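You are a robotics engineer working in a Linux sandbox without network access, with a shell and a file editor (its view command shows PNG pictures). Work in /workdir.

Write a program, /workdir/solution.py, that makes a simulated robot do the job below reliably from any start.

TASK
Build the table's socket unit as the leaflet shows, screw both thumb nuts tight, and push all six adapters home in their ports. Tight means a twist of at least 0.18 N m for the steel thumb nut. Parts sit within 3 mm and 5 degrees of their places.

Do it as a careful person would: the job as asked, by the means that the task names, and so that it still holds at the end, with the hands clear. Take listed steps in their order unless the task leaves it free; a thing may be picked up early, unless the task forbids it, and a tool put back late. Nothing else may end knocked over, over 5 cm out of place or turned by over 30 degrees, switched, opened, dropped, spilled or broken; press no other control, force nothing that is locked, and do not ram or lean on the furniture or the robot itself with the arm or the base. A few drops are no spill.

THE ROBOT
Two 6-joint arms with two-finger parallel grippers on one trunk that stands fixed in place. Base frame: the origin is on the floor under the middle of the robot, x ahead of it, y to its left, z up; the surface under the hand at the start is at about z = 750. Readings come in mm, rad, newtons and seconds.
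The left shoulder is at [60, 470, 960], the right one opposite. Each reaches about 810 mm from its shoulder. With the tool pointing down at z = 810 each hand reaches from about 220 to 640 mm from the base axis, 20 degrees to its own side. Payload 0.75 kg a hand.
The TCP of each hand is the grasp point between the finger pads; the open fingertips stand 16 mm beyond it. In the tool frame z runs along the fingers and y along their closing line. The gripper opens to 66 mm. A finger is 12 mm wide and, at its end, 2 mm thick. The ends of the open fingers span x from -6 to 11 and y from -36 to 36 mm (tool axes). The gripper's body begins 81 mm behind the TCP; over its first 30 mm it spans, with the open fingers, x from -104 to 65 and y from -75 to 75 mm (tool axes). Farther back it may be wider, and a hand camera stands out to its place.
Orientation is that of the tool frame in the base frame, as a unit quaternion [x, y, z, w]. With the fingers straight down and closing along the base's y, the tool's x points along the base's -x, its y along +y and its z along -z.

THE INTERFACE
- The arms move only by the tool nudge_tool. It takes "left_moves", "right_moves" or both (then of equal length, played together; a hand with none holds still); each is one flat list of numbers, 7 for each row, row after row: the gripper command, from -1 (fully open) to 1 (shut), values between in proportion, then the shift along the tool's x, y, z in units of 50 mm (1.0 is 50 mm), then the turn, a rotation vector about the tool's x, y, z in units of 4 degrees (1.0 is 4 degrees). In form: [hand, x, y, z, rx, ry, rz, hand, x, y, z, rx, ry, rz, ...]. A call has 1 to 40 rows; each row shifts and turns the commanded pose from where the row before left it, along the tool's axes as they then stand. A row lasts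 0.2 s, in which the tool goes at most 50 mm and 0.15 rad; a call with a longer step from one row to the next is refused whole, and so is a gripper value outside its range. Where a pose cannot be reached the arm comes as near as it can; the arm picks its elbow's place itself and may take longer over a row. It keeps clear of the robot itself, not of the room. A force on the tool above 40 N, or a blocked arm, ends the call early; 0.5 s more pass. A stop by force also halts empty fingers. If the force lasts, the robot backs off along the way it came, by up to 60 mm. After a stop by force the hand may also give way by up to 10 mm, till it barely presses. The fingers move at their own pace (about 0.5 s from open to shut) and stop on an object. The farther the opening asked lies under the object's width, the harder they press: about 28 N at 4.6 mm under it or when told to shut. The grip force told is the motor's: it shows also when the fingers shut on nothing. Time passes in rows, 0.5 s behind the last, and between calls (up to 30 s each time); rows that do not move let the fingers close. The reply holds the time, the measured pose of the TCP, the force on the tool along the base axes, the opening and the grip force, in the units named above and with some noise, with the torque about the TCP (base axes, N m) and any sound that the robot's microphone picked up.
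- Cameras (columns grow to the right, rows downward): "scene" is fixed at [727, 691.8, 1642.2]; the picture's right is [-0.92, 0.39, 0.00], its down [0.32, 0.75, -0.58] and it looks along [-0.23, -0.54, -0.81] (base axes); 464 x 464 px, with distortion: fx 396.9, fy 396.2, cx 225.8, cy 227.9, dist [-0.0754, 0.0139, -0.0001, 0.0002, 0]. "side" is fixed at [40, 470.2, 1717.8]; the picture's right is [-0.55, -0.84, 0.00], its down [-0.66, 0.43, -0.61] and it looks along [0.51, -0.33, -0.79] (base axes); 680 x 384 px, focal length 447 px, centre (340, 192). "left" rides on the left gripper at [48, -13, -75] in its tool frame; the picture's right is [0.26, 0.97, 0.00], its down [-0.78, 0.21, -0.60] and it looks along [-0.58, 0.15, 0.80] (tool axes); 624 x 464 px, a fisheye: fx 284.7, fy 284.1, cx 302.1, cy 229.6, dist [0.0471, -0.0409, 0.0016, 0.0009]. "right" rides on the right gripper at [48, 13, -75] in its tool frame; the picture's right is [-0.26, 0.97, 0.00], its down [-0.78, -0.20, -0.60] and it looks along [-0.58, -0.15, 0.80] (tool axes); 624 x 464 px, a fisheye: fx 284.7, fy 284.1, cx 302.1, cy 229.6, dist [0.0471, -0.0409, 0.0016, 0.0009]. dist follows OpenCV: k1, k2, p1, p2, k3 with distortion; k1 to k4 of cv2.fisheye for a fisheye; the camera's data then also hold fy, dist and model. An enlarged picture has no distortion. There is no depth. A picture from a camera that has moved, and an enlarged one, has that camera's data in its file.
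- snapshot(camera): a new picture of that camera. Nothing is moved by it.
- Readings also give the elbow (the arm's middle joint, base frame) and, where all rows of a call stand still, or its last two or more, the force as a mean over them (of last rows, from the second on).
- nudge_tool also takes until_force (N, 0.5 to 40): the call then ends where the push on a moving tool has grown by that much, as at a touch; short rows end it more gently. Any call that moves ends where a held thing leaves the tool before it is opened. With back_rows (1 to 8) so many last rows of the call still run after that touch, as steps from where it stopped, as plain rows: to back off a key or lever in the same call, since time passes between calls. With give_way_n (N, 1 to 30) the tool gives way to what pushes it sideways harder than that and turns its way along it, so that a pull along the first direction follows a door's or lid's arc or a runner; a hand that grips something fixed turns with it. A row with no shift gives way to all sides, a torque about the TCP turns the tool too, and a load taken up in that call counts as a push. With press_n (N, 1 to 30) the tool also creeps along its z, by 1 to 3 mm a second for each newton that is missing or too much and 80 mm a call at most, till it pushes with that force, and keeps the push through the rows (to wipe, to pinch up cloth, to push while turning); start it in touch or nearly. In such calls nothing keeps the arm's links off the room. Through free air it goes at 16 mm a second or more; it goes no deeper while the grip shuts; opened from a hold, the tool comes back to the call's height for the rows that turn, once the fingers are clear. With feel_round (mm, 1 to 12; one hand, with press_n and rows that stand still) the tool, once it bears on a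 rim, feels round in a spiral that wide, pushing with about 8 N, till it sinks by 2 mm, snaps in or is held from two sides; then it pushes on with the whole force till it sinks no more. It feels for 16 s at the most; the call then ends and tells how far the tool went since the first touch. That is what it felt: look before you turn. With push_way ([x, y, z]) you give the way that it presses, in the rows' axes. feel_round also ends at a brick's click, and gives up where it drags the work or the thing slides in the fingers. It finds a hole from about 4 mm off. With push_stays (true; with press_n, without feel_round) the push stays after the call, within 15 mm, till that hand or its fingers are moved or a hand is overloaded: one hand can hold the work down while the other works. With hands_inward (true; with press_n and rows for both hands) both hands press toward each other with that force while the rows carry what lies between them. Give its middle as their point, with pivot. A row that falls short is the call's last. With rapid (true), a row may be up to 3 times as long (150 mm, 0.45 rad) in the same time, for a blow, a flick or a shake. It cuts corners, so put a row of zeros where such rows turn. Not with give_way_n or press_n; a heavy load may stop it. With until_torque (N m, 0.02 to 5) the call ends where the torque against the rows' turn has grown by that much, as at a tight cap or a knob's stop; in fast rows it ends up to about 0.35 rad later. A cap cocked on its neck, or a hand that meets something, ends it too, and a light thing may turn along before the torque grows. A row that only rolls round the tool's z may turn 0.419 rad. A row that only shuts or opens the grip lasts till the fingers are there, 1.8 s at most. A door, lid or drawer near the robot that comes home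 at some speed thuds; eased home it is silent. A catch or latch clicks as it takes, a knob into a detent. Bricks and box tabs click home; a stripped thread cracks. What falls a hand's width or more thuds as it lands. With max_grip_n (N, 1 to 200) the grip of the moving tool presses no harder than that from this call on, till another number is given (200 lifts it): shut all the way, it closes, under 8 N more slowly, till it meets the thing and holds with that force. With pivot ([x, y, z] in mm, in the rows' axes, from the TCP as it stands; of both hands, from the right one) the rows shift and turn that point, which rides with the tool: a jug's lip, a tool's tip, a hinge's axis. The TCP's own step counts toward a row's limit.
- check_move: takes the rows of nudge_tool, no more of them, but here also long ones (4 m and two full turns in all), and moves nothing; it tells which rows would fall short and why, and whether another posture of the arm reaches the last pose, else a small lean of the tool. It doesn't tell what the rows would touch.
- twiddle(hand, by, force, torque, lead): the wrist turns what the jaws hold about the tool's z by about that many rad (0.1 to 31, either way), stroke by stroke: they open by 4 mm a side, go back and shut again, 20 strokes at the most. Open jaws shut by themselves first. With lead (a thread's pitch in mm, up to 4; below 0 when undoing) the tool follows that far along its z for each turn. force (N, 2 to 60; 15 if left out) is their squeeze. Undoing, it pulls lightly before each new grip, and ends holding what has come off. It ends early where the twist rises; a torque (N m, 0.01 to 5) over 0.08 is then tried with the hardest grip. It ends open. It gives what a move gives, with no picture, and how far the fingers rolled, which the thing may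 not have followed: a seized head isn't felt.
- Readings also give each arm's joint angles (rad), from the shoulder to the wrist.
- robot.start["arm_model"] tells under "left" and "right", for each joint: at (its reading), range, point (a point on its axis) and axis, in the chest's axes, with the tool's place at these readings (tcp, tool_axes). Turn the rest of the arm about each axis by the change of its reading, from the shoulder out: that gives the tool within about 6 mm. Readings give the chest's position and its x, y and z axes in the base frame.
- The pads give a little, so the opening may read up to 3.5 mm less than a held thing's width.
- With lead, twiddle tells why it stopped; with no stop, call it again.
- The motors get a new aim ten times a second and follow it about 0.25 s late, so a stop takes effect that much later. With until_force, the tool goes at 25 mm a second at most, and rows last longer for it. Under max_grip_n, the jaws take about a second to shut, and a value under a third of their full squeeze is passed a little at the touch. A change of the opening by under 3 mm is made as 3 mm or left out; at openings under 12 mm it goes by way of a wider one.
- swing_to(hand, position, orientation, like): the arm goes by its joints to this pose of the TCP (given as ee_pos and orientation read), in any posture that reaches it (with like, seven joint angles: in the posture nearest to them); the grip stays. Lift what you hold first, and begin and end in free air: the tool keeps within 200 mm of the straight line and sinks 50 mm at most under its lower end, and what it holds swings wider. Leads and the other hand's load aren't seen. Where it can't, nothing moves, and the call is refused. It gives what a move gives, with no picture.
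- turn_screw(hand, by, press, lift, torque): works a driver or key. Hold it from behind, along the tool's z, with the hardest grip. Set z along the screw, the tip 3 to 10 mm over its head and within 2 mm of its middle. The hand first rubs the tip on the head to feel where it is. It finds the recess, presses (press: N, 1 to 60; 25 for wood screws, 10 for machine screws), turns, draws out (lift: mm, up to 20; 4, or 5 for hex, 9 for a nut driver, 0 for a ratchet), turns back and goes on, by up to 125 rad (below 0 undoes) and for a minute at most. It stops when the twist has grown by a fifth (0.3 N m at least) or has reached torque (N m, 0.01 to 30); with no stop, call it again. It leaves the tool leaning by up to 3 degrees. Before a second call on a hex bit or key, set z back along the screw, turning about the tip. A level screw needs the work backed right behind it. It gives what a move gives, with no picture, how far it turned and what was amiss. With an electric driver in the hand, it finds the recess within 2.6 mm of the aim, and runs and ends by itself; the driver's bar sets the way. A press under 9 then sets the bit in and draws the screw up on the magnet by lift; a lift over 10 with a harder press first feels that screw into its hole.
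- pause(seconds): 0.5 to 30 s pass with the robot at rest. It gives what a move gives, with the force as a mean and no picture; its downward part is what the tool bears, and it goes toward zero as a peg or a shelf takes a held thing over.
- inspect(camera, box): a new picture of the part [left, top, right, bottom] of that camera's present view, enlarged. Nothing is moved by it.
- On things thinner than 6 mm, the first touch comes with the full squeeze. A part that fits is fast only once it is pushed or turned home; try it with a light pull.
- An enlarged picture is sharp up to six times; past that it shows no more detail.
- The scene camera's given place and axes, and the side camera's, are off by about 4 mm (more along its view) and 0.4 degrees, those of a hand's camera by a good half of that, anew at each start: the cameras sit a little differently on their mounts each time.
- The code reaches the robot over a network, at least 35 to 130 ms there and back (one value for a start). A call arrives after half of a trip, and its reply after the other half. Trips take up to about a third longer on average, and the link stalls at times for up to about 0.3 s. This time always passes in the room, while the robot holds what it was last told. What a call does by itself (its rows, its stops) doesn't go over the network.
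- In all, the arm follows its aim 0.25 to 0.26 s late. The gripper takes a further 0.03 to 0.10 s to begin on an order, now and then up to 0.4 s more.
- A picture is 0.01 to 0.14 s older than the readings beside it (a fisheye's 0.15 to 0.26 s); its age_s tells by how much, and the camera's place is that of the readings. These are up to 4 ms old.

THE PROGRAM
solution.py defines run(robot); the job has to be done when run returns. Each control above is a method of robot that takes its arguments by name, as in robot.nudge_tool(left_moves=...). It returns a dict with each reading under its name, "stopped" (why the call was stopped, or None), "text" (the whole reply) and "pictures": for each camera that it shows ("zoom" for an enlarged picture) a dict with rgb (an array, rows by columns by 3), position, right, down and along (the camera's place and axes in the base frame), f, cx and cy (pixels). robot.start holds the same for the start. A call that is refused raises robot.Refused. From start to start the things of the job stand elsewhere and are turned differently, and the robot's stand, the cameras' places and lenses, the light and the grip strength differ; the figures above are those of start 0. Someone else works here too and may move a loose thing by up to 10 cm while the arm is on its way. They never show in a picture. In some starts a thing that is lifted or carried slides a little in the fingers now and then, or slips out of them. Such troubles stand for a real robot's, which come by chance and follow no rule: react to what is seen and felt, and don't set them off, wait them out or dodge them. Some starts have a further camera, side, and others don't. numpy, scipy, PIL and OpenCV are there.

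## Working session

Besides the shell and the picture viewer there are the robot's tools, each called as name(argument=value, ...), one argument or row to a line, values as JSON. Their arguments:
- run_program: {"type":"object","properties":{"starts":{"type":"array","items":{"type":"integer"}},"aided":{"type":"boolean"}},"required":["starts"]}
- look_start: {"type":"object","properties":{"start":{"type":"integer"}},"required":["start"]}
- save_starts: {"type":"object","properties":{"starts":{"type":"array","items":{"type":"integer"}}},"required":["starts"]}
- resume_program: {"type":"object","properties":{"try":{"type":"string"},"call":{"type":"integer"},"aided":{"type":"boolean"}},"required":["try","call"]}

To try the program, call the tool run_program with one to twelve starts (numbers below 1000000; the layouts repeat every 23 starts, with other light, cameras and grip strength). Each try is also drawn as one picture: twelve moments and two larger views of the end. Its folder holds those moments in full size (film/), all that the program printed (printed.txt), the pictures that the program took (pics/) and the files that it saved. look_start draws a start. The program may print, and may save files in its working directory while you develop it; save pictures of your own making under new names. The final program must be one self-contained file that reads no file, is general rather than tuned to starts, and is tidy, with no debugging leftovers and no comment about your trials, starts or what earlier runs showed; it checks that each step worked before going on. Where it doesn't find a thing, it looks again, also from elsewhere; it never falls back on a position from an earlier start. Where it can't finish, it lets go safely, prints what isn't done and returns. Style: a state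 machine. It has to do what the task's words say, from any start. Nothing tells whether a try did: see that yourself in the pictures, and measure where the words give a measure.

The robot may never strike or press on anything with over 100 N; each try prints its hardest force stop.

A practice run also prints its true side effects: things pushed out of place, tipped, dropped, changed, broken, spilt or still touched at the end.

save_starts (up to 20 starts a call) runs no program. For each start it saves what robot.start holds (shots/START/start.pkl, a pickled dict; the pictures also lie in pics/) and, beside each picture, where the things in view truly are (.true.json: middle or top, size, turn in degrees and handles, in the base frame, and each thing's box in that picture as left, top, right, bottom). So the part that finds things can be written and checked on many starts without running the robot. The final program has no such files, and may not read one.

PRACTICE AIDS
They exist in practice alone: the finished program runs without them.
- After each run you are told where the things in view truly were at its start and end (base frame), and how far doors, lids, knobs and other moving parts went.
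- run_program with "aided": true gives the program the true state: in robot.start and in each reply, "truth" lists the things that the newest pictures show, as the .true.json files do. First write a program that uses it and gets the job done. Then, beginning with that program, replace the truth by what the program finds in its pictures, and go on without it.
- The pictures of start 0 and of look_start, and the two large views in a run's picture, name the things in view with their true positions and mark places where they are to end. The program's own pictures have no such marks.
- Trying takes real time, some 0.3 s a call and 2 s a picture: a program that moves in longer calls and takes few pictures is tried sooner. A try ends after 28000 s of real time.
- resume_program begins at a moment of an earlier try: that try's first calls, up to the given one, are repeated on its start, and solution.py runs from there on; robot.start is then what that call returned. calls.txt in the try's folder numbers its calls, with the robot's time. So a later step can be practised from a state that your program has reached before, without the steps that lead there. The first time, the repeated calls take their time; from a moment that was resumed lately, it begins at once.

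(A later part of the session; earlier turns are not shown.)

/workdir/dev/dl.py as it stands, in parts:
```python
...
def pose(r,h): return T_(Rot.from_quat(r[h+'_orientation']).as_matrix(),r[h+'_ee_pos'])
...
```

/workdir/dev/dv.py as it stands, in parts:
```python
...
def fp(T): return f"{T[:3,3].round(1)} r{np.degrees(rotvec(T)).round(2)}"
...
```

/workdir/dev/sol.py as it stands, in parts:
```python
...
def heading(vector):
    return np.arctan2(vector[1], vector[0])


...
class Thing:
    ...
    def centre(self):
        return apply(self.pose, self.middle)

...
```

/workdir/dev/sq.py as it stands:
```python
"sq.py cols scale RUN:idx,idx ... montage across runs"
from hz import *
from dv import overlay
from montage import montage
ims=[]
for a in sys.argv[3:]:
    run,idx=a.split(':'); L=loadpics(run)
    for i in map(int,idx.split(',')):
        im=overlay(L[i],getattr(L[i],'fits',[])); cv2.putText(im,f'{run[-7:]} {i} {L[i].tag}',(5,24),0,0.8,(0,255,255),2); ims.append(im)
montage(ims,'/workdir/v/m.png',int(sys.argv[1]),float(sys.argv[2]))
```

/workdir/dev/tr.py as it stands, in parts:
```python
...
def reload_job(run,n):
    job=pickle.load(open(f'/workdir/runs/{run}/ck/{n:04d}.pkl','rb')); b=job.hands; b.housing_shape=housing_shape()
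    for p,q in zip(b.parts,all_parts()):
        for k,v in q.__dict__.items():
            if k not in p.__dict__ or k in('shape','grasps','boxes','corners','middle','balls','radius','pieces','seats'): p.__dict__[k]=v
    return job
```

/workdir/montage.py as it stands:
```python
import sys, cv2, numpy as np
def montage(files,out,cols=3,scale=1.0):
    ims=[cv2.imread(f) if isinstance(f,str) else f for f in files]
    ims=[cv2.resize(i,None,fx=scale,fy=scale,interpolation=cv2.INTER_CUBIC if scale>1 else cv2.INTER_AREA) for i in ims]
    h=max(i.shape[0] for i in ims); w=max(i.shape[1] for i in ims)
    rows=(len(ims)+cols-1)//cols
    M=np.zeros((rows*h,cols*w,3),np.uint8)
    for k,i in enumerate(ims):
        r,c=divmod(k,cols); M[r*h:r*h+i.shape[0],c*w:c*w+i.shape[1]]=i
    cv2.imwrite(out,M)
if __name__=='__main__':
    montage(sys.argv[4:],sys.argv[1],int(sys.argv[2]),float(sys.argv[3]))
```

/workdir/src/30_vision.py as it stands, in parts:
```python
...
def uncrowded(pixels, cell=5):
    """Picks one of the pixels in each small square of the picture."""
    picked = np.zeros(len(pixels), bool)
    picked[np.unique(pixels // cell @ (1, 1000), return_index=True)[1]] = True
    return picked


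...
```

View /workdir/v/m.png

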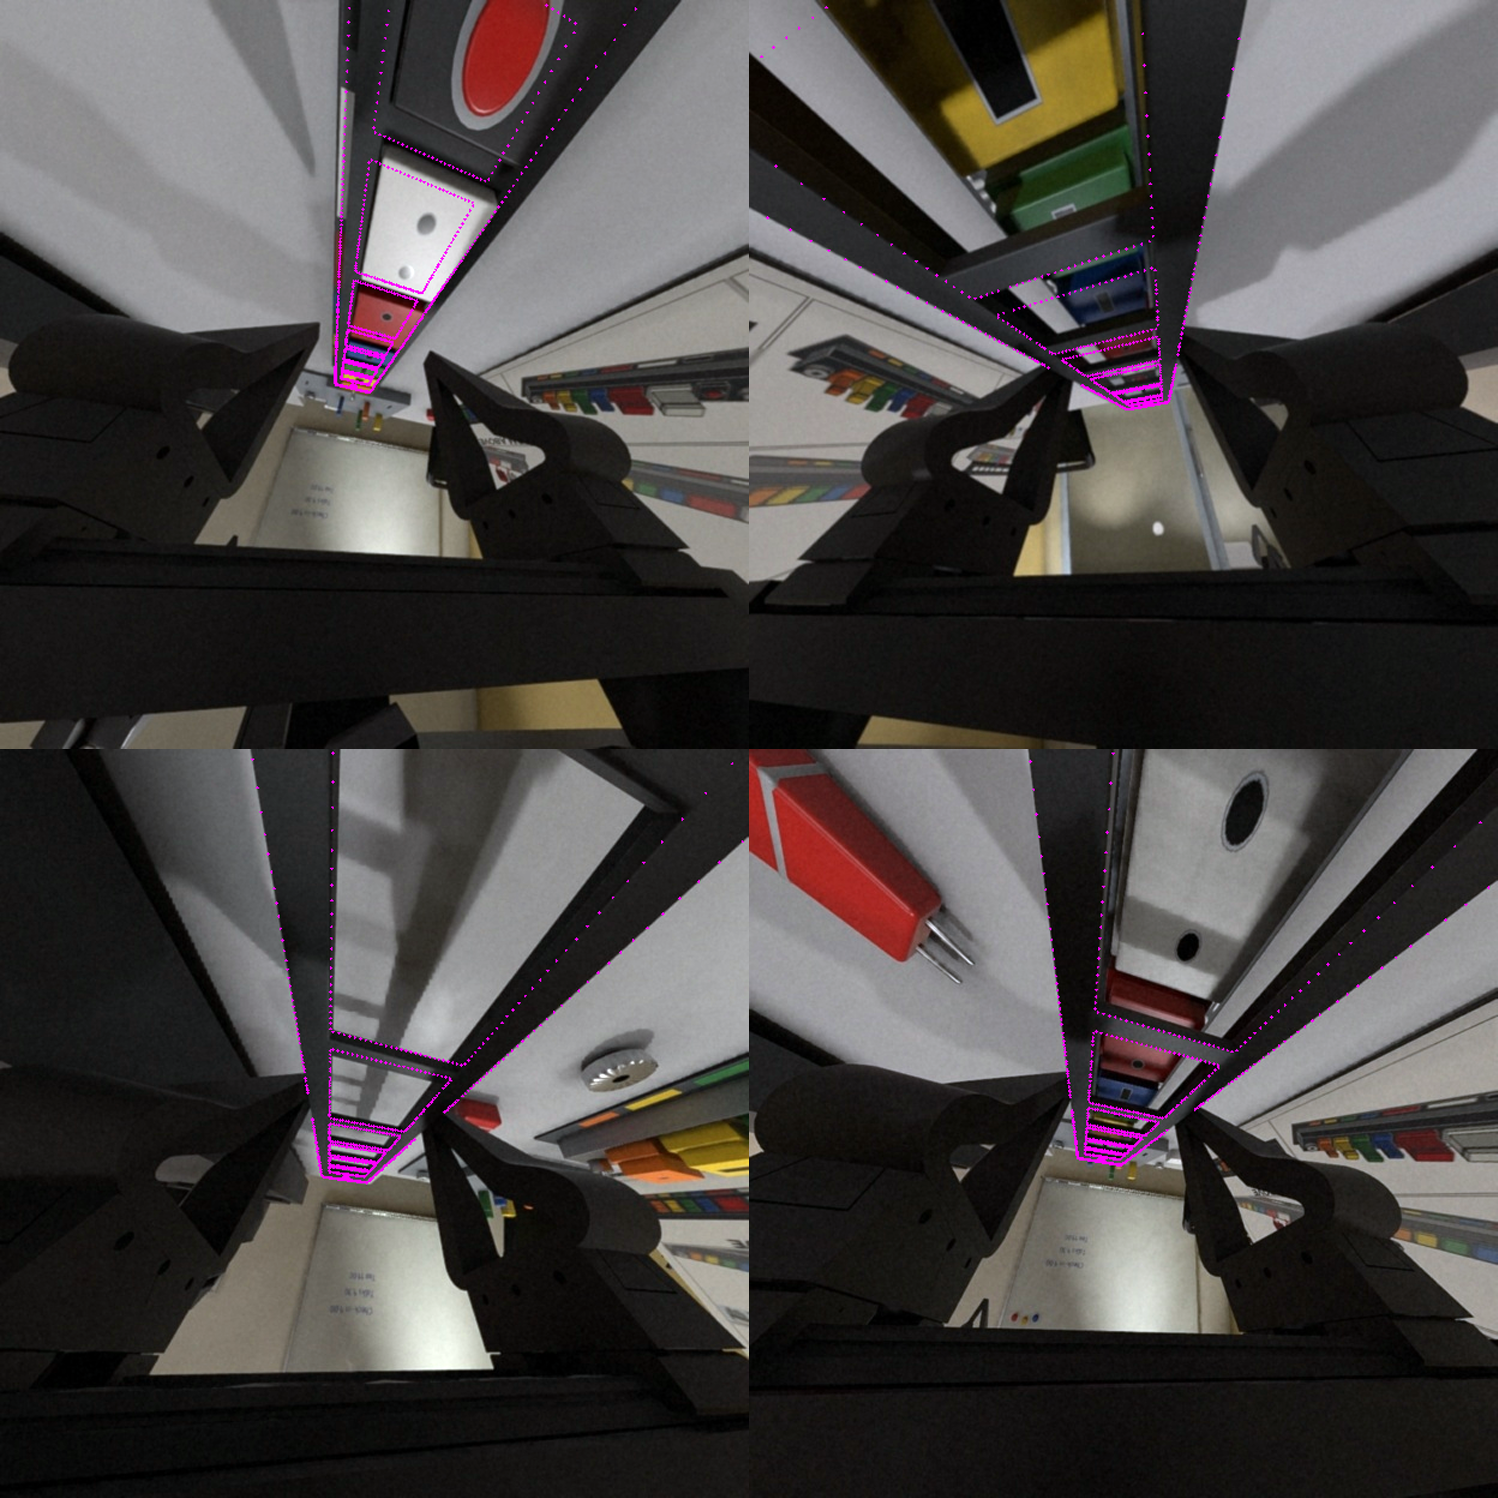

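```bash
cd /workdir/dev; python3 lg.py 026_start91 470 560 -crept -shut | cut -c1-125 | head -50; python3 lg.py 026_start85 1905 1930 -crept -shut| cut -c1-125;  python3 lg.py 026_start88 1575 1600 -crept -shut| cut -c1-125;  python3 lg.py 026_start89 1765 1792 -crept -shut| cut -c1-125
```

```text
== 026_start91
475.7 #112 load sup 0.83 n 126 change [-0.9 0.4 0.3] r[0.1 0 0.3] w 44.2 T[627 426 811] y36 t1
475.7 [303] LAY_DOWN yellow module left w45 15L>15L to [296 -1]
481.9 #113 load sup 0.90 n 126 change [0 0 0.1] r[0.2 0.0 0.1] w 44.2 T[293 -1 811] y-89 t1
485.7 press 4 at [296 -4 753] F [0 1 16]
490.8 [311] TAKE yellow module right w45 15L>15L to [516 -81]
498.4 #114 yellow module sup 0.88 n 148 moved [-0.5 -0.9 0.4] [-0.7 0.6 0.9] T[295 -4 771] y-89 t0
506.8 #115 load sup 0.86 n 125 change [1.3 0.6 0.2] r[-0.2 0.0 -0.2] w 44.2 T[293 -4 814] y-89 t0
506.8 [321] INSERT yellow module right w45 15L>15L to [516 -81]
512.7 #116 load sup 0.83 n 130 change [0.2 0.1 -0.3] r[0.5 -0.2 0.2] w 44.2 T[513 -79 805] y-91 t0
512.7 #117 housing [0 0 -0.2] r[0.0 0.0 0]
512.7 seat rel [1.6 -2.8 26.8] r[-0.1 -0.1 -0.4]
519.4 press 3 rel [2.3 -1 10.8] r[-0.4 -0.4 0.2] F [1 0 6]
521.2 press 4 rel [2.4 -1.1 3.9] r[-0.2 -0.5 0.1] F [-5 -4 6]
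523 press 4 rel [2.2 -0.8 3.8] r[-0.3 -0.4 -0.0] F [-4 -3 13]
523 #118 load sup 0.81 n 92 change [-0.3 0 0.2] r[-0.6 -0.3 -0.3] w 44.2 T[515 -80 782] y-90 t0
523 #119 housing [0.2 0.1 -0.3] r[0 -0.1 -0.0]
523 seat rel [1.4 -1.3 3.6] r[-0.9 0.1 0.4]
528.1 [339] CHECK yellow module
528.1 #120 housing [-0.2 -0.1 0.1] r[0.0 0.0 0.0]
528.1 #121 yellow module sup 0.50 n 118 moved [-0.5 2.4 1.5] [0.7 0.3 -0.6] T[515 -80 779] y-90 t0
528.1 NOT IN PLACE yellow module
528.1 TROUBLE the yellow module didn't stay in its place
528.1 [341] RECOVER yellow module
528.1 [341] FIND yellow module
532.7 view right [496 -212 1066] missing ['yellow module']
535.3 #124 yellow module sup 0.36 n 149 moved [-15.1 -25.9 0.5] [-0.3 0 0.2] T[605 -345 788] y-90 t0
535.3 #124 yellow module sup 0.43 n 80 moved [29.4 -43.6 17.7] [84.2 37.7 37.8] T[605 -345 788] y-90 t0
535.3 identify yellow [677.4 -460.6] -> []
535.3 view right [446 -280 1075] missing ['yellow module']
540.1 view right [507 -48 1063] missing ['yellow module']
544.3 view right [538 -390 1057] missing ['yellow module']
551.2 #128 yellow module sup 0.44 n 146 moved [-16.3 16.8 -0.6] [0.2 -0.1 90.1] T[601 305 776] y-90 t0
551.2 #128 yellow module sup 0.44 n 146 moved [-11.4 23.4 -0.6] [-0.1 -0.1 -2.3] T[601 305 776] y-90 t0
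551.2 identify yellow [262.6 612.7] -> []
551.2 #129 yellow module sup 0.51 n 143 moved [-6.9 -3.7 -1.4] [-0.1 0.2 89.5] T[601 305 776] y-90 t0
551.2 #129 yellow module sup 0.48 n 137 moved [-7.9 -36.6 -10.5] [-126.8 0.4 127.7] T[601 305 776] y-90 t0
551.2 identify yellow [430.5 474.1] -> []
551.2 view left [479 341 1078] missing ['yellow module']
556.4 view left [538 383 1040] missing ['yellow module']
559.8 #132 yellow module sup 0.29 n 149 moved [-30.2 -30.1 0.3] [-0.2 0.3 89.3] T[601 305 776] y-90 t0
559.8 #132 yellow module sup 0.33 n 130 moved [-31.7 27.2 -7.3] [0.4 89.8 -1.2] T[601 305 776] y-90 t0
559.8 identify yellow [252.4 613.2] -> []
559.8 #133 yellow module sup 0.24 n 144 moved [14.3 -29.9 1.4] [-0.6 0.1 88.4] T[601 305 776] y-90 t0
559.8 #133 yellow module sup 0.28 n 143 moved [30.0 -25.6 -3.0] [1.3 89.9 -0.2] T[601 305 776] y-90 t0
559.8 identify yellow [353.1 609.8] -> []
559.8 view left [483 255 1059] missing ['yellow module']
== 026_start85
1905.9 stroke 1 err [-0.9 2.5 -4.4] lag 0.8 Mz 0.1 w 24.2 F [-12 9 12]
1907.1 stroke 1 err [-1 3 -4.3] lag 1.1 Mz 0.1 w 23.9 F [5 -3 14]
1908.2 stroke 1 err [-0.9 3.4 -4.3] lag 1.5 Mz 0.2 w 23.7 F [-13 9 12]
1909.4 stroke 1 err [-0.5 4 -4.3] lag 1.4 Mz 0.2 w 23.7 F [7 -5 15]
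1910.3 TROUBLE the left nut doesn't get tight
1910.3 [1170] RECOVER left nut
1913.3 [1172] CHECK left nut
1913.3 #214 housing [0 0 0.4] r[0.0 -0.0 -0.0]
1913.3 #215 left nut sup 0.76 n 81 moved [-0.9 -0.9 -5.9] [0.6 0.2 -0.5] T[517 143 801] y111 t0
1913.3 NOT IN PLACE left nut
1913.3 TROUBLE the left nut didn't stay in its place
1913.3 [1174] RECOVER left nut
1913.3 [1174] TAKE left nut left w26 1H>0H to [523 145]
1915.1 #216 left nut sup 0.83 n 83 moved [-0.2 0.0 -0.0] [0.3 0.2 13.3] T[517 143 801] y111 t0
1923.3 #217 load sup 0.72 n 82 change [0.7 -0.4 0.2] r[-0.4 -0.2 0] w 25.1 T[506 141 818] y113 t3
1923.3 [1183] INSERT left nut left w26 0H>0H to [523 145]
1927.2 ! nudge_tool stop: the held thing left the tool; the commanded pose is now the measured one
1927.2 TROUBLE stop: the held thing left the tool; the commanded pose is now the measured one
1927.2 [1184] RECOVER left nut
1927.2 TROUBLE the left nut has left the fingers
1927.2 [1184] RECOVER left nut
== 026_start88
1575.5 stroke 1 err [1.4 -4.6 -3.3] lag 0.2 Mz 0.1 w 24.1 F [-9 -8 11]
1576.7 stroke 1 err [1.4 -4.9 -3.5] lag 0.4 Mz 0.1 w 23.8 F [-9 -8 11]
1577.9 stroke 1 err [1.6 -5.2 -3.8] lag 0.6 Mz 0.1 w 23.8 F [-1 -3 13]
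1579 stroke 1 err [1.6 -5.5 -4.1] lag 1 Mz 0.2 w 23.8 F [7 3 14]
1580 TROUBLE the right nut doesn't get tight
1580 [959] RECOVER right nut
1583 [961] CHECK right nut
1583 #185 housing [0 0.1 0.2] r[0.0 0 -0.0]
1583 #186 right nut sup 0.84 n 91 moved [-0.0 -0.0 -5.8] [-0.6 0.2 10.8] T[516 -142 801] y-152 t0
1583 NOT IN PLACE right nut
1583 TROUBLE the right nut didn't stay in its place
1583 [963] RECOVER right nut
1583 [963] TAKE right nut right w26 1H>0H to [518 -139]
1586.2 #187 right nut sup 0.85 n 86 moved [-0.4 0.3 -0.2] [0.2 0.2 7.1] T[516 -142 801] y-152 t0
1594 #188 load sup 0.74 n 86 change [0.6 1.1 0.7] r[0.2 -0.3 -0.0] w 24.6 T[505 -141 815] y-154 t3
1594 [972] INSERT right nut right w26 0H>0H to [518 -139]
1596.8 ! nudge_tool stop: the held thing left the tool; the commanded pose is now the measured one
1596.8 TROUBLE stop: the held thing left the tool; the commanded pose is now the measured one
1596.8 [973] RECOVER right nut
1596.8 TROUBLE the right nut has left the fingers
1596.8 [973] RECOVER right nut
== 026_start89
1765.9 ! nudge_tool stop: the torque grew by the amount asked; the commanded pose is now the measured one
1765.9 stroke 12 err [-0.8 0.5 -3.2] lag 77.7 Mz -0.1 w 24.2 F [-12 10 -2]
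1768.1 TROUBLE the left nut doesn't get tight
1768.1 [1082] RECOVER left nut
1771.1 [1084] CHECK left nut
1772.9 near left nut
1772.9 #165 housing [-0.1 0 0.1] r[0.0 0.0 0]
1772.9 #166 left nut sup 0.78 n 87 moved [1.1 -0.3 -7.7] [0.2 0.8 -10.5] T[516 94 801] y-79 t0
1772.9 NOT IN PLACE left nut
1772.9 TROUBLE the left nut didn't stay in its place
1772.9 [1087] RECOVER left nut
1772.9 [1087] TAKE left nut left w26 9L>10L to [517 94]
1776.5 #167 left nut sup 0.78 n 85 moved [-1.3 -1 -0.0] [-0.2 -0.1 -2.1] T[516 94 801] y-79 t0
1784.4 #168 load sup 0.69 n 84 change [-0.2 -0.1 0.2] r[-1 -2.2 0.1] w 24.4 T[502 94 807] y-76 t1
1784.4 [1096] INSERT left nut left w26 8L>8L to [517 94]
1786 ! nudge_tool stop: the force on the tool passed its limit at 40 N (the readings are from after the stop); the commanded 
1786 TROUBLE stop: the force on the tool passed its limit at 40 N (the readings are from after the stop); the commanded pose 
1786 [1097] RECOVER left nut
1788.7 #169 load sup 0.66 n 81 change [0.1 0 1.4] r[-0.7 -5.3 0.0] w 24.2 T[476 97 804] y-71 t0
1788.7 [1100] INSERT left nut left w26 3L>3L to [517 94]
1791.2 ! nudge_tool stop: the held thing left the tool; the commanded pose is now the measured one
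1791.2 TROUBLE stop: the held thing left the tool; the commanded pose is now the measured one
1791.2 [1101] RECOVER left nut
1791.2 TROUBLE the left nut has left the fingers
1791.2 [1101] RECOVER left nut
1791.2 [1101] FIND left nut
```

```bash
cd /workdir/dev; python3 sq.py 3 0.7 026_start91:118,120,121; python3 lg.py 026_start82 380 455 -crept | cut -c1-125 | tail -22; python3 lg.py 026_start84 200 270 -crept | cut -c1-125 | tail -14;  python3 lg.py 026_start88 370 395 -crept | cut -c1-125 | tail -10
```

```text
409.7 #118 load sup 0.88 n 115 change [-0.8 0.4 0.8] r[0.3 -0.0 0.1] w 43.8 T[476 421 818] y-149 t0
409.7 [275] INSERT green module left w45 40L>40L to [521 -40]
420.7 #119 load sup 0.85 n 85 change [-0.2 0.1 0.3] r[-0.2 0.1 0.0] w 43.8 T[515 -51 807] y90 t0
420.7 #120 housing [0 0 0] r[0 -0.0 0]
420.7 seat rel [1 0.1 28.5] r[0.1 0.1 0.3]
427.5 press 3 rel [-1.7 -0.2 10.8] r[-0.1 0.0 -0.0] F [-7 6 4]
429.2 press 4 rel [-1.6 -0.4 3.9] r[-0.0 0.4 -0.0] F [-13 11 4]
431 press 4 rel [-0.6 0.6 2.1] r[-0.0 0.2 -0.1] F [-21 18 10]
432.8 press 4 rel [-0.5 0.6 2.1] r[-0.0 0.2 -0.1] F [-13 13 11]
432.8 #121 load sup 0.82 n 52 change [0.3 0 -0.3] r[-0.1 0.2 -0.1] w 43.8 T[516 -49 781] y90 t0
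432.8 #122 housing [0.1 0 0] r[0.0 -0.0 -0.0]
432.8 seat rel [-1.5 0.4 2.3] r[-0.0 0.5 0.2]
437.7 [294] CHECK green module
437.7 #123 housing [-0.1 -0.1 -0.2] r[-0.0 0 0.0]
437.7 #124 green module sup 0.92 n 76 moved [0.4 1.1 0.4] [0.1 -0.1 0.1] T[516 -49 779] y90 t0
437.7 [296] TAKE yellow module left w45 50L~14>50L to [319 2]
442.7 #125 yellow module sup 0.96 n 136 moved [0.2 0.8 -1.8] [0 0.6 0] T[773 333 771] y-48 t0
448.2 shut 44.2 32.9
451.6 ! nudge_tool stop: the held thing left the tool; the commanded pose is now the measured one
451.6 TROUBLE the yellow module has left the fingers
451.6 [304] RECOVER yellow module
451.6 [304] FIND yellow module
250.8 [159] TAKE red module left w45 40L>40L to [511 -28]
256.6 #70 red module sup 0.14 n 122 moved [13.4 7.1 -1.8] [0.2 0.3 1.1] T[784 219 771] y144 t0
256.6 TROUBLE the red module isn't where it was
256.6 [161] RECOVER red module
256.6 [161] FIND red module
262.9 #72 red module sup 0.98 n 172 moved [-4.5 -0.7 2.3] [0.4 0.1 144.5] T[784 219 771] y144 t0
262.9 identify red [801.4 219.3] -> ['red module']
262.9 view left [506 227 1063] missing []
267.4 near red module
267.4 #73 red module sup 0.94 n 203 moved [-2.5 -0.8 0.5] [0.5 0.1 144.6] T[784 219 771] y144 t0
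267.4 identify red [790.7 213.6] -> ['red module']
267.4 TROUBLE no way was found to handle the red module
267.4 [166] RECOVER red module
267.4 [166] FIND red module
== 026_start88
371.5 [269] TAKE yellow module right w45 15H>15H to [516 -76]
382.1 #102 yellow module sup 0.90 n 161 moved [2.0 -1 0.3] [-1.1 -0.9 -0.2] T[296 -2 771] y-151 t0
387.4 shut 44.1 33.3
390.7 TROUBLE the yellow module has left the fingers
390.7 [278] RECOVER yellow module
390.7 [278] FIND yellow module
```

View /workdir/v/m.png

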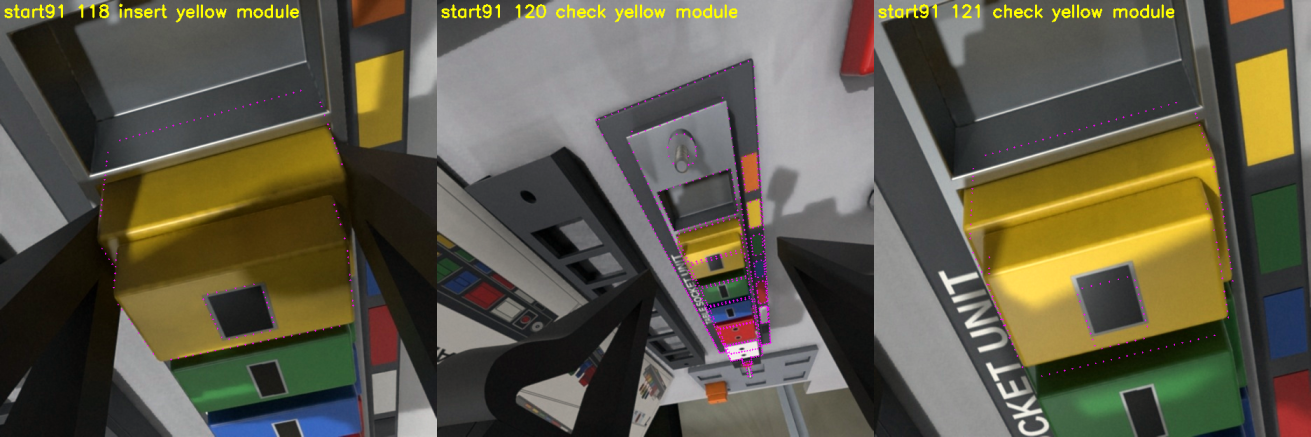

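```bash
cd /workdir/dev; python3 lg.py 026_start88 390 450 -crept | cut -c1-125 | head -16; python3 - <<'E'
import pickle
for run,a,b in(('026_start82',299,305),('026_start88',273,279)):
    L=pickle.load(open(f'/workdir/runs/{run}/log.pkl','rb')); s='left' if '82' in run else 'right'
    for n,name,kw,r in L[a:b]:
        print(n,name,len(kw.get(s+'_moves',[]))//7,r.get('time_s'),r.get(s+'_ee_pos'),r.get(s+'_width'),r.get('stopped'),r.get('heard'))
E
grep -l "left the" ../runs/0*/log.txt | while read f; do echo $f $(grep -c "has left" $f); done; python3 lg.py 026 '+isn.t where' '+missed' | grep -B1 TROUBLE; python3 lg.py 026_start86 175 200 | cut -c1-120; python3 lg.py 026_start85 1320 1345 | cut -c1-120
```

```text
== 026_start88
390.7 TROUBLE the yellow module has left the fingers
390.7 [278] RECOVER yellow module
390.7 [278] FIND yellow module
402.4 view left [422 121 1041] missing ['yellow module']
405.9 view left [366 98 1063] missing ['yellow module']
409.2 view left [530 334 1059] missing ['yellow module']
412.9 view left [286 -27 1062] missing ['yellow module']
422.1 ! nudge_tool heard: thud
422.1 view right [628 -440 1051] missing ['yellow module']
425.2 #109 yellow module sup 0.54 n 106 moved [-1.2 -1.5 1.3] [0 0.3 148.3] T[410 -282 779] y147 t180
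425.2 #109 yellow module sup 0.92 n 138 moved [7.7 -30.3 28.9] [32 107.8 108.5] T[410 -282 779] y147 t180
425.2 identify yellow [387.3 -255.8] -> ['yellow module']
425.2 view right [635 -481 1041] missing []
429 near yellow module
429 #110 yellow module sup 0.43 n 127 moved [-5.8 -0.5 1.1] [0 -0.6 147.1] T[410 -282 779] y147 t180
300 nudge_tool 4 445.3 [764.8, 351.2, 792.0] 65.8 None None
301 nudge_tool 4 446.7 [769.2, 347.5, 786.5] 65.8 None None
302 nudge_tool 1 448.2 [769.7, 347.0, 787.0] 44.2 None None
303 nudge_tool 4 449.6 [769.8, 346.6, 802.1] 44.2 None None
304 nudge_tool 4 451.6 [767.8, 345.3, 830.4] 0.0 stopped in row 4 (left hand): the held thing left the tool; the commanded pose is now the measured one None
305 swing_to 0 454.9 [768.0, 345.0, 831.7] 0.0 None None
274 nudge_tool 4 384.7 [296.0, -6.9, 792.6] 66.1 None None
275 nudge_tool 3 385.9 [295.4, -6.1, 785.8] 66.1 None None
276 nudge_tool 1 387.4 [296.0, -5.0, 785.6] 44.1 None None
277 nudge_tool 4 388.8 [295.8, -4.5, 799.3] 44.1 None None
278 nudge_tool 4 390.7 [295.1, -5.0, 829.1] 38.0 None None
279 nudge_tool 30 399.6 [354.0, -411.8, 1103.2] 38.0 None None
../runs/023_start0/log.txt 0
../runs/023_start15/log.txt 0
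../runs/026_start82/log.txt 1
../runs/026_start85/log.txt 1
../runs/026_start88/log.txt 2
../runs/026_start89/log.txt 1
== 026_start81
3080.9 TROUBLE the fingers missed the white plug
--
== 026_start84
256.6 TROUBLE the red module isn't where it was
== 026_start85
1329.6 TROUBLE the left nut isn't where it was
== 026_start86
181.8 TROUBLE the black module isn't where it was
== 026_start87
636.9 TROUBLE the fingers missed the grey hood
--
== 026_start89
3168.2 TROUBLE the left nut isn't where it was
== 026_start86
181.8 #66 black module sup 0.45 n 163 moved [-12.7 3.1 -0.7] [0.3 -0.1 -0.2] T[538 421 772] y-99 t0
181.8 TROUBLE the black module isn't where it was
181.8 [106] RECOVER black module
181.8 [106] FIND black module
186.7 #68 black module sup 0.96 n 154 moved [-2.5 1.7 -0.6] [0.4 0.2 81] T[538 421 772] y-99 t0
186.7 identify black [530.2 421.7] -> ['black module']
186.7 view left [572 483 1079] missing []
189.9 near black module
189.9 #69 black module sup 0.95 n 142 moved [-2.3 -0.2 -1.5] [0.4 -0.2 80.9] T[538 421 772] y-99 t0
189.9 identify black [528.4 417.9] -> ['black module']
189.9 [111] TAKE black module left w45 5H>5H to [512 117]
192.4 #70 black module sup 0.92 n 161 moved [0.3 -0.6 1.0] [-1 -0.4 0.2] T[538 421 772] y-99 t0
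196.4 crept [0.4 0.1 0.3] [-0.1 0.1 0.2]
197.9 shut 43.7 33.3
== 026_start85
1320.1 [790] CHECK right nut
1320.1 #197 housing [0.1 0 -0.2] r[0.0 -0.0 0]
1320.1 #198 right nut sup 0.84 n 86 moved [0 -0.0 -0.4] [-0.4 -0.1 -1.4] T[517 -142 801] y-138 t0
1320.1 [792] TAKE left nut left w26 50L>50L to [521 145]
1329.6 #199 left nut sup 0.20 n 98 moved [-12.1 8.3 0.0] [-0.8 0 -10.4] T[390 -75 758] y-147 t0
1329.6 TROUBLE the left nut isn't where it was
1329.6 [795] RECOVER left nut
1329.6 [795] FIND left nut
1339.7 #201 left nut sup 0.81 n 103 moved [-0.8 -2.6 -0.6] [-0.5 0.1 -1.2] T[390 -75 758] y-147 t0
1339.7 identify steel [400.6 -66.6] -> ['left nut']
1339.7 view right [266 -195 1066] missing []
1342.5 near left nut
1342.5 #202 left nut sup 0.81 n 102 moved [0.0 -1.1 -0.5] [-0.5 0.4 -0.4] T[390 -75 758] y-147 t0
1342.5 identify steel [399.0 -68.9] -> ['left nut']
1342.5 [801] TAKE left nut left w26 30H>30H to [521 145]
```

```bash
cd /workdir/dev; cat > n1.py <<'E'
from hz import *
for run,side,t0,t1 in(('026_start81','right',700,1150),('026_start89','left',1400,1680),('026_start88','right',1250,1480),('026_start85','left',1600,1800)):
    L=pickle.load(open(f'/workdir/runs/{run}/log.pkl','rb')); row=[]; free=[]; print(run)
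    for n,name,kw,r in L:
        if name!='nudge_tool' or not t0<r['time_s']<t1 or side+'_moves' not in kw: continue
        m=np.reshape(kw[side+'_moves'],(-1,7)); z=Rotation.from_quat(r[side+'_orientation']).as_matrix()[:,2]; tq=-np.dot(r[side+'_wrist_torque'],z)
        if 'until_torque' in kw:
            if row: print('  pull',' '.join('%2.0f'%(100*x) for x in row)); row=[]
            if not r['stopped']: free.append(tq)
        elif m[0,0]==1 and len(m) in(3,4): row.append(tq)
    print('  free',' '.join('%2.0f'%(100*x) for x in free))
E
python3 n1.py
```

```text
026_start81
  pull 13  6  2  8 -7  0 -4  1  3 15 20 24 24 29 24
  pull 11 13  8 13  7  4  3  1  1  0  7 11 16 20 22
  pull 21 20 17 15 13  9  9  5  1 -2 -6  2  7 14 20
  pull 19 24 17 20 15  8  3  2  3 -4 -5 -2  4  8 11
  pull 10 18 26 15 15 13 12 10  2  2 -0 -8 -2  2  4
  pull  9 19 25 27 20 16 13 15  9  9  0 -2 -2 -7  4
  pull -2 14 18 28 20 22 16 13 11  7  4 -1 -7  0  3
  pull  5  9 16 22 29 22 16 17  9  8  6  2 -3 -3  5
  pull  1 12 17 25 30 30 21 16 17 14 10  5 -1 -4 -3
  free -2  1 -2 -2 -3  3 -5  3 -2  3 -3  2 -5 -4  0 -5 -2 -3 -7 -4 -3 -5 -2
026_start89
  pull 13 22 26 15 23 19  1  9 13 13 11 17 14 16 14
  pull  6 15 -1  6 14 13 14 19 29 32 37 33 23 34 20
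  pull  4  6  2  0 -1  8 15 19 26 30 32 27 25 22 18
  pull  8 14  3  7 -2  7 13  8 25 31 36 31 35 26 30
  pull 18  7  2  4 -4 -4  8 14 17 25 28 36 33 33 33
  pull  8 -1 10  4 -1 -1 -2 10 15 24 37 33 38 26 26
  pull 17  5  6 12  6 -2 -8 12 13 18 25 33 40 37 34
  free  3  6  5  1  1  2  1
026_start88
  pull 28 35 38 34 24 29 27 14 15 19 22 21 22 23 17
  pull  5  1  1 -6 -2  7  8 20 37 39 37 11 15 24 20
  pull 30 27 21 24 14 20 13 18 15 13 12 16 14 16 21
  pull 22 32 38 37 35 32 35 12  6  7 18 11 23 26 29
  pull 27 38 42 36 30 34 23 24 26 10 17 14 17 12 18
  pull 10 20 25 31 30 40 31 30  0 12 10 21 16 27 21
  free  6  4  4 10  7
026_start85
  pull 13 13  8  9 17 21 12 21 17 23 18 19 21 20 26
  pull  5 13 17 16 21 29 13 20 17 13 18 22 21 19 25
  pull 21 27 18 23 16 14 16 13  7 13 17 20 22 18 23
  pull 14 30 31 35 29 36 26 12 15 16 21 20 18 18 20
  pull -4 15 25 37 30 40 38 37 38 34  4 20 19 22 18
  free 12  8  9  7
```

```bash
cd /workdir/dev
cat ../src/50_room.py; ls ../runs/026_start83/ck; python3 lg.py 026_start83 400 460 -crept | cut -c1-125 | tail -8; python3 - <<'E'
from tr import *
job=reload_job('026_start83',sorted(int(f[:4]) for f in os.listdir('/workdir/runs/026_start83/ck'))[-3]); b=job.hands
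print(fp(b.housing))
for p in b.parts: print(p.name,None if p.pose is None else (p.centre.round(),round(np.degrees(heading(p.pose[:3,0]))),p.pose[2,2].round(2)))
E
```

```text
# ---------------------------------------------------------------- keeping clear of things

def grid(low, high, step):
    axes = [np.linspace(a, b, int(np.ceil(abs(b - a) / step)) + 1) for a, b in zip(low, high)]
    return np.array(list(itertools.product(*axes)))


def balls_filling(low, high, radius):
    """Rows (x, y, z, radius) of balls that line a box from inside."""
    low, high = np.add(low, 0.8 * radius), np.subtract(high, 0.8 * radius)
    points = grid(low, np.maximum(low, high), 1.3 * radius)
    points = points[(np.isclose(points, low) | np.isclose(points, np.maximum(low, high))).any(1)]
    return np.c_[points, np.full(len(points), radius)]


def finger_balls():
    """One finger, its y counted outward from half the opening."""
    levels = [16, -39, -50, -60, -81]
    outline = np.array([(-5.5, 6.5, 0, 2.5), (-20, 19, 3, 20), (-24, 28, 5.5, 23), (-25, 29, 6, 23), (-19, 19, 7, 23)])
    balls = []
    for z in (15, 12, 9, 6, 2, -2, -7, -12, -18, -25, -33, -42, -52, -63, -74):
        x0, x1, y0, y1 = (np.interp(-z, -np.array(levels), column) for column in outline.T)
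        radius = (y1 - y0) / 2
        for x in np.linspace(x0 + radius, x1 - radius, int(np.ceil((x1 - x0) / max(1.5 * radius, 3.5)))):
            balls.append((x, (y0 + y1) / 2, z, radius))
    return np.array(balls)


FINGER_BALLS = finger_balls()
BODY_BALLS = np.concatenate([
    balls_filling((-28, -75, -105), (28, 75, -81), 10), balls_filling((43, -26, -98), (66, 26, -69), 8),
    balls_filling((-116, -32, -138), (-62, 32, -83), 12), balls_filling((-70, -30, -150), (50, 30, -95), 20),
    balls_filling((-45, -50, -235), (45, 50, -105), 28)])


def hand_balls(opening):
    finger = FINGER_BALLS + (0, opening / 2, 0, 0)
    return np.concatenate([finger, finger * (1, -1, 1, 1), BODY_BALLS])


def box_balls(pose, low, high, radius=3.0):
    balls = balls_filling(low, high, min(radius, 0.5 * np.subtract(high, low).min()))
    return np.c_[apply(pose, balls[:, :3]), balls[:, 3]]


class Obstacles:
    """Boxes, each given as (pose, low corner, high corner), and the table top."""

    def __init__(self, boxes, table=True):
        self.table = table
        self.halves = [np.subtract(high, low) / 2 for _, low, high in boxes]
        self.inward = [inverse(pose @ shift(*np.add(low, high) / 2)) for pose, low, high in boxes]

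    def gaps(self, poses, balls, enough=30.0):
        """For each pose, the least gap between the balls that ride with it and any obstacle, up to enough."""
        poses = np.reshape(poses, (-1, 4, 4))
        points = balls[:, :3] @ poses[:, :3, :3].transpose(0, 2, 1) + poses[:, None, :3, 3]
        radii = np.broadcast_to(balls[:, 3], points.shape[:2])
        lowest = points[..., 2] - radii
        gaps = np.minimum(lowest.min(1) - TABLE_Z, enough) if self.table else np.full(len(poses), enough)
        owner = np.broadcast_to(np.arange(len(poses))[:, None], radii.shape).ravel()
        points, radii, lowest = points.reshape(-1, 3), radii.ravel(), lowest.ravel()
        for inward, half in zip(self.inward, self.halves):
            top = inverse(inward)[2, 3] + np.abs(inward[:3, 2]) @ half
            near = np.nonzero(lowest < top + enough)[0]
            beyond = np.abs(apply(inward, points[near])) - half
            close = beyond.max(1) < enough + radii[near]
            beyond, near = beyond[close], near[close]
            distance = np.linalg.norm(np.maximum(beyond, 0), axis=1) + np.minimum(beyond.max(1), 0)
            np.minimum.at(gaps, owner[near], distance - radii[near])
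        return gaps


def route(arm, start, goal, obstacles, balls, margin=14.0):
    """Joint angles to pass through from start to goal, keeping the balls clear of the obstacles; or None."""
    end_gaps = obstacles.gaps([arm.pose_at(start), arm.pose_at(goal)], balls)

    def clear(a, b):
        count = int(np.abs(b - a) @ (30, 30, 25, 10, 12, 8)) + 3
        poses = np.array([arm.pose_at(a + (b - a) * part) for part in np.linspace(0, 1, count)])
        need = np.full(count, margin)
        for end, gap in zip((start, goal), end_gaps):
            away = np.linalg.norm(poses[:, :3, 3] - arm.pose_at(end)[:3, 3], axis=1)
            need = np.minimum(need, gap - 1 + 0.1 * away)
        return (obstacles.gaps(poses, balls) >= need).all()

    def raised(joints, amount):
        return np.maximum(joints - amount * np.array([0, 1.0, -0.35, 0, -0.5, 0]), JOINT_LOW)

    def drawn_in(joints):
        return np.r_[joints[0], 0.0, 1.55, 0.0, 1.45, joints[5]]

    ways = [[]]
    for amount in (0.1, 0.2, 0.35):
        ways += [[raised((start + goal) / 2, amount)], [raised(start, amount), raised(goal, amount)]]
    for amount in (0.1, 0.25):
        ways.append([raised(start, amount), drawn_in(start), drawn_in(goal), raised(goal, amount)])
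    for way in ways:
        stops = [start, *way, goal]
        if all(clear(a, b) for a, b in zip(stops, stops[1:])):
            return stops
    return None


VIEW_TURNS = np.array([hand_pointing(rad(yaw), rad(tilt)) @ turn(X, rad(lean))
                       for yaw in range(0, 360, 15) for tilt in range(-55, 46, 10) for lean in (-20, 0, 20)])


def viewpoints(arm, target, distance, upward=0.15):
    """Tool poses within reach from which the camera has the target a little above its middle."""
    cameras = VIEW_TURNS @ arm.mount
    ways = unit(cameras[:, :3, 2] - upward * cameras[:, :3, 1])
    cameras[:, :3, 3] = target - distance * ways
    poses = cameras @ inverse(arm.mount)
    keep = arm.room_left(poses) > 0.05
    return poses[keep], ways[keep]


def effort(start, joints):
    """About how many seconds it takes to go from the joint angles start to others."""
    return np.linalg.norm((joints - start) * (2.6, 2.4, 1.9, 1.4, 1.4, 1.4), axis=-1)


def first_clear(poses, costs, obstacles, balls, margin):
    """The number of the cheapest pose that keeps the margin, or None."""
    order = np.argsort(costs)
    order = order[np.isfinite(costs[order])]
    for first in range(0, len(order), 12):
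        batch = order[first:first + 12]
        good = batch[obstacles.gaps(poses[batch], balls, margin + 1) >= margin]
        if len(good):
            return good[0]
    return None
0115.pkl
0125.pkl
0146.pkl
0155.pkl
0176.pkl
0185.pkl
0205.pkl
0222.pkl
0231.pkl
0251.pkl
0268.pkl
0277.pkl
0320.pkl
0325.pkl
0330.pkl
0335.pkl
0340.pkl
0345.pkl
0350.pkl
0355.pkl
0360.pkl
0365.pkl
0370.pkl
0375.pkl
0377.pkl
449.8 #122 housing [-0.1 0 0.3] r[-0.0 -0.0 0]
449.8 seat rel [-2.3 0.2 1.5] r[0.0 0.2 -0.0]
455.1 [318] CHECK green module
455.1 #123 housing [-0.3 -0.2 -0.4] r[-0.0 0.0 0.0]
455.1 #124 green module sup 0.86 n 84 moved [0.9 1.2 0.6] [-0.2 -0.3 0.6] T[566 51 779] y-90 t0
455.1 TROUBLE no way was found to handle the yellow module
455.1 [320] RECOVER yellow module
455.1 [320] FIND yellow module
[579.4 102.  750. ] r[ -0.01  -0.02 -90.  ]
black module (array([581., 212., 779.]), 90, np.float64(1.0))
white module (array([578., 174., 779.]), -90, np.float64(1.0))
red module (array([581., 123., 779.]), 90, np.float64(1.0))
blue module (array([581.,  83., 779.]), 90, np.float64(1.0))
green module (array([578.,  54., 779.]), -90, np.float64(1.0))
yellow module None
orange module (array([664., 408., 776.]), 90, np.float64(1.0))
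grey hood (array([680., 104., 758.]), -90, np.float64(1.0))
right nut (array([ 485., -238.,  765.]), -1, np.float64(1.0))
left nut (array([450., -49., 759.]), -1, np.float64(1.0))
white plug (array([476.,  62., 761.]), 128, np.float64(0.01))
red plug (array([ 562., -322.,  761.]), 95, np.float64(0.01))
blue plug (array([ 566., -151.,  792.]), 90, np.float64(1.0))
green plug (array([ 620., -242.,  799.]), 89, np.float64(1.0))
yellow plug (array([ 670., -242.,  795.]), 89, np.float64(1.0))
orange plug (array([ 620., -152.,  792.]), 91, np.float64(1.0))
```

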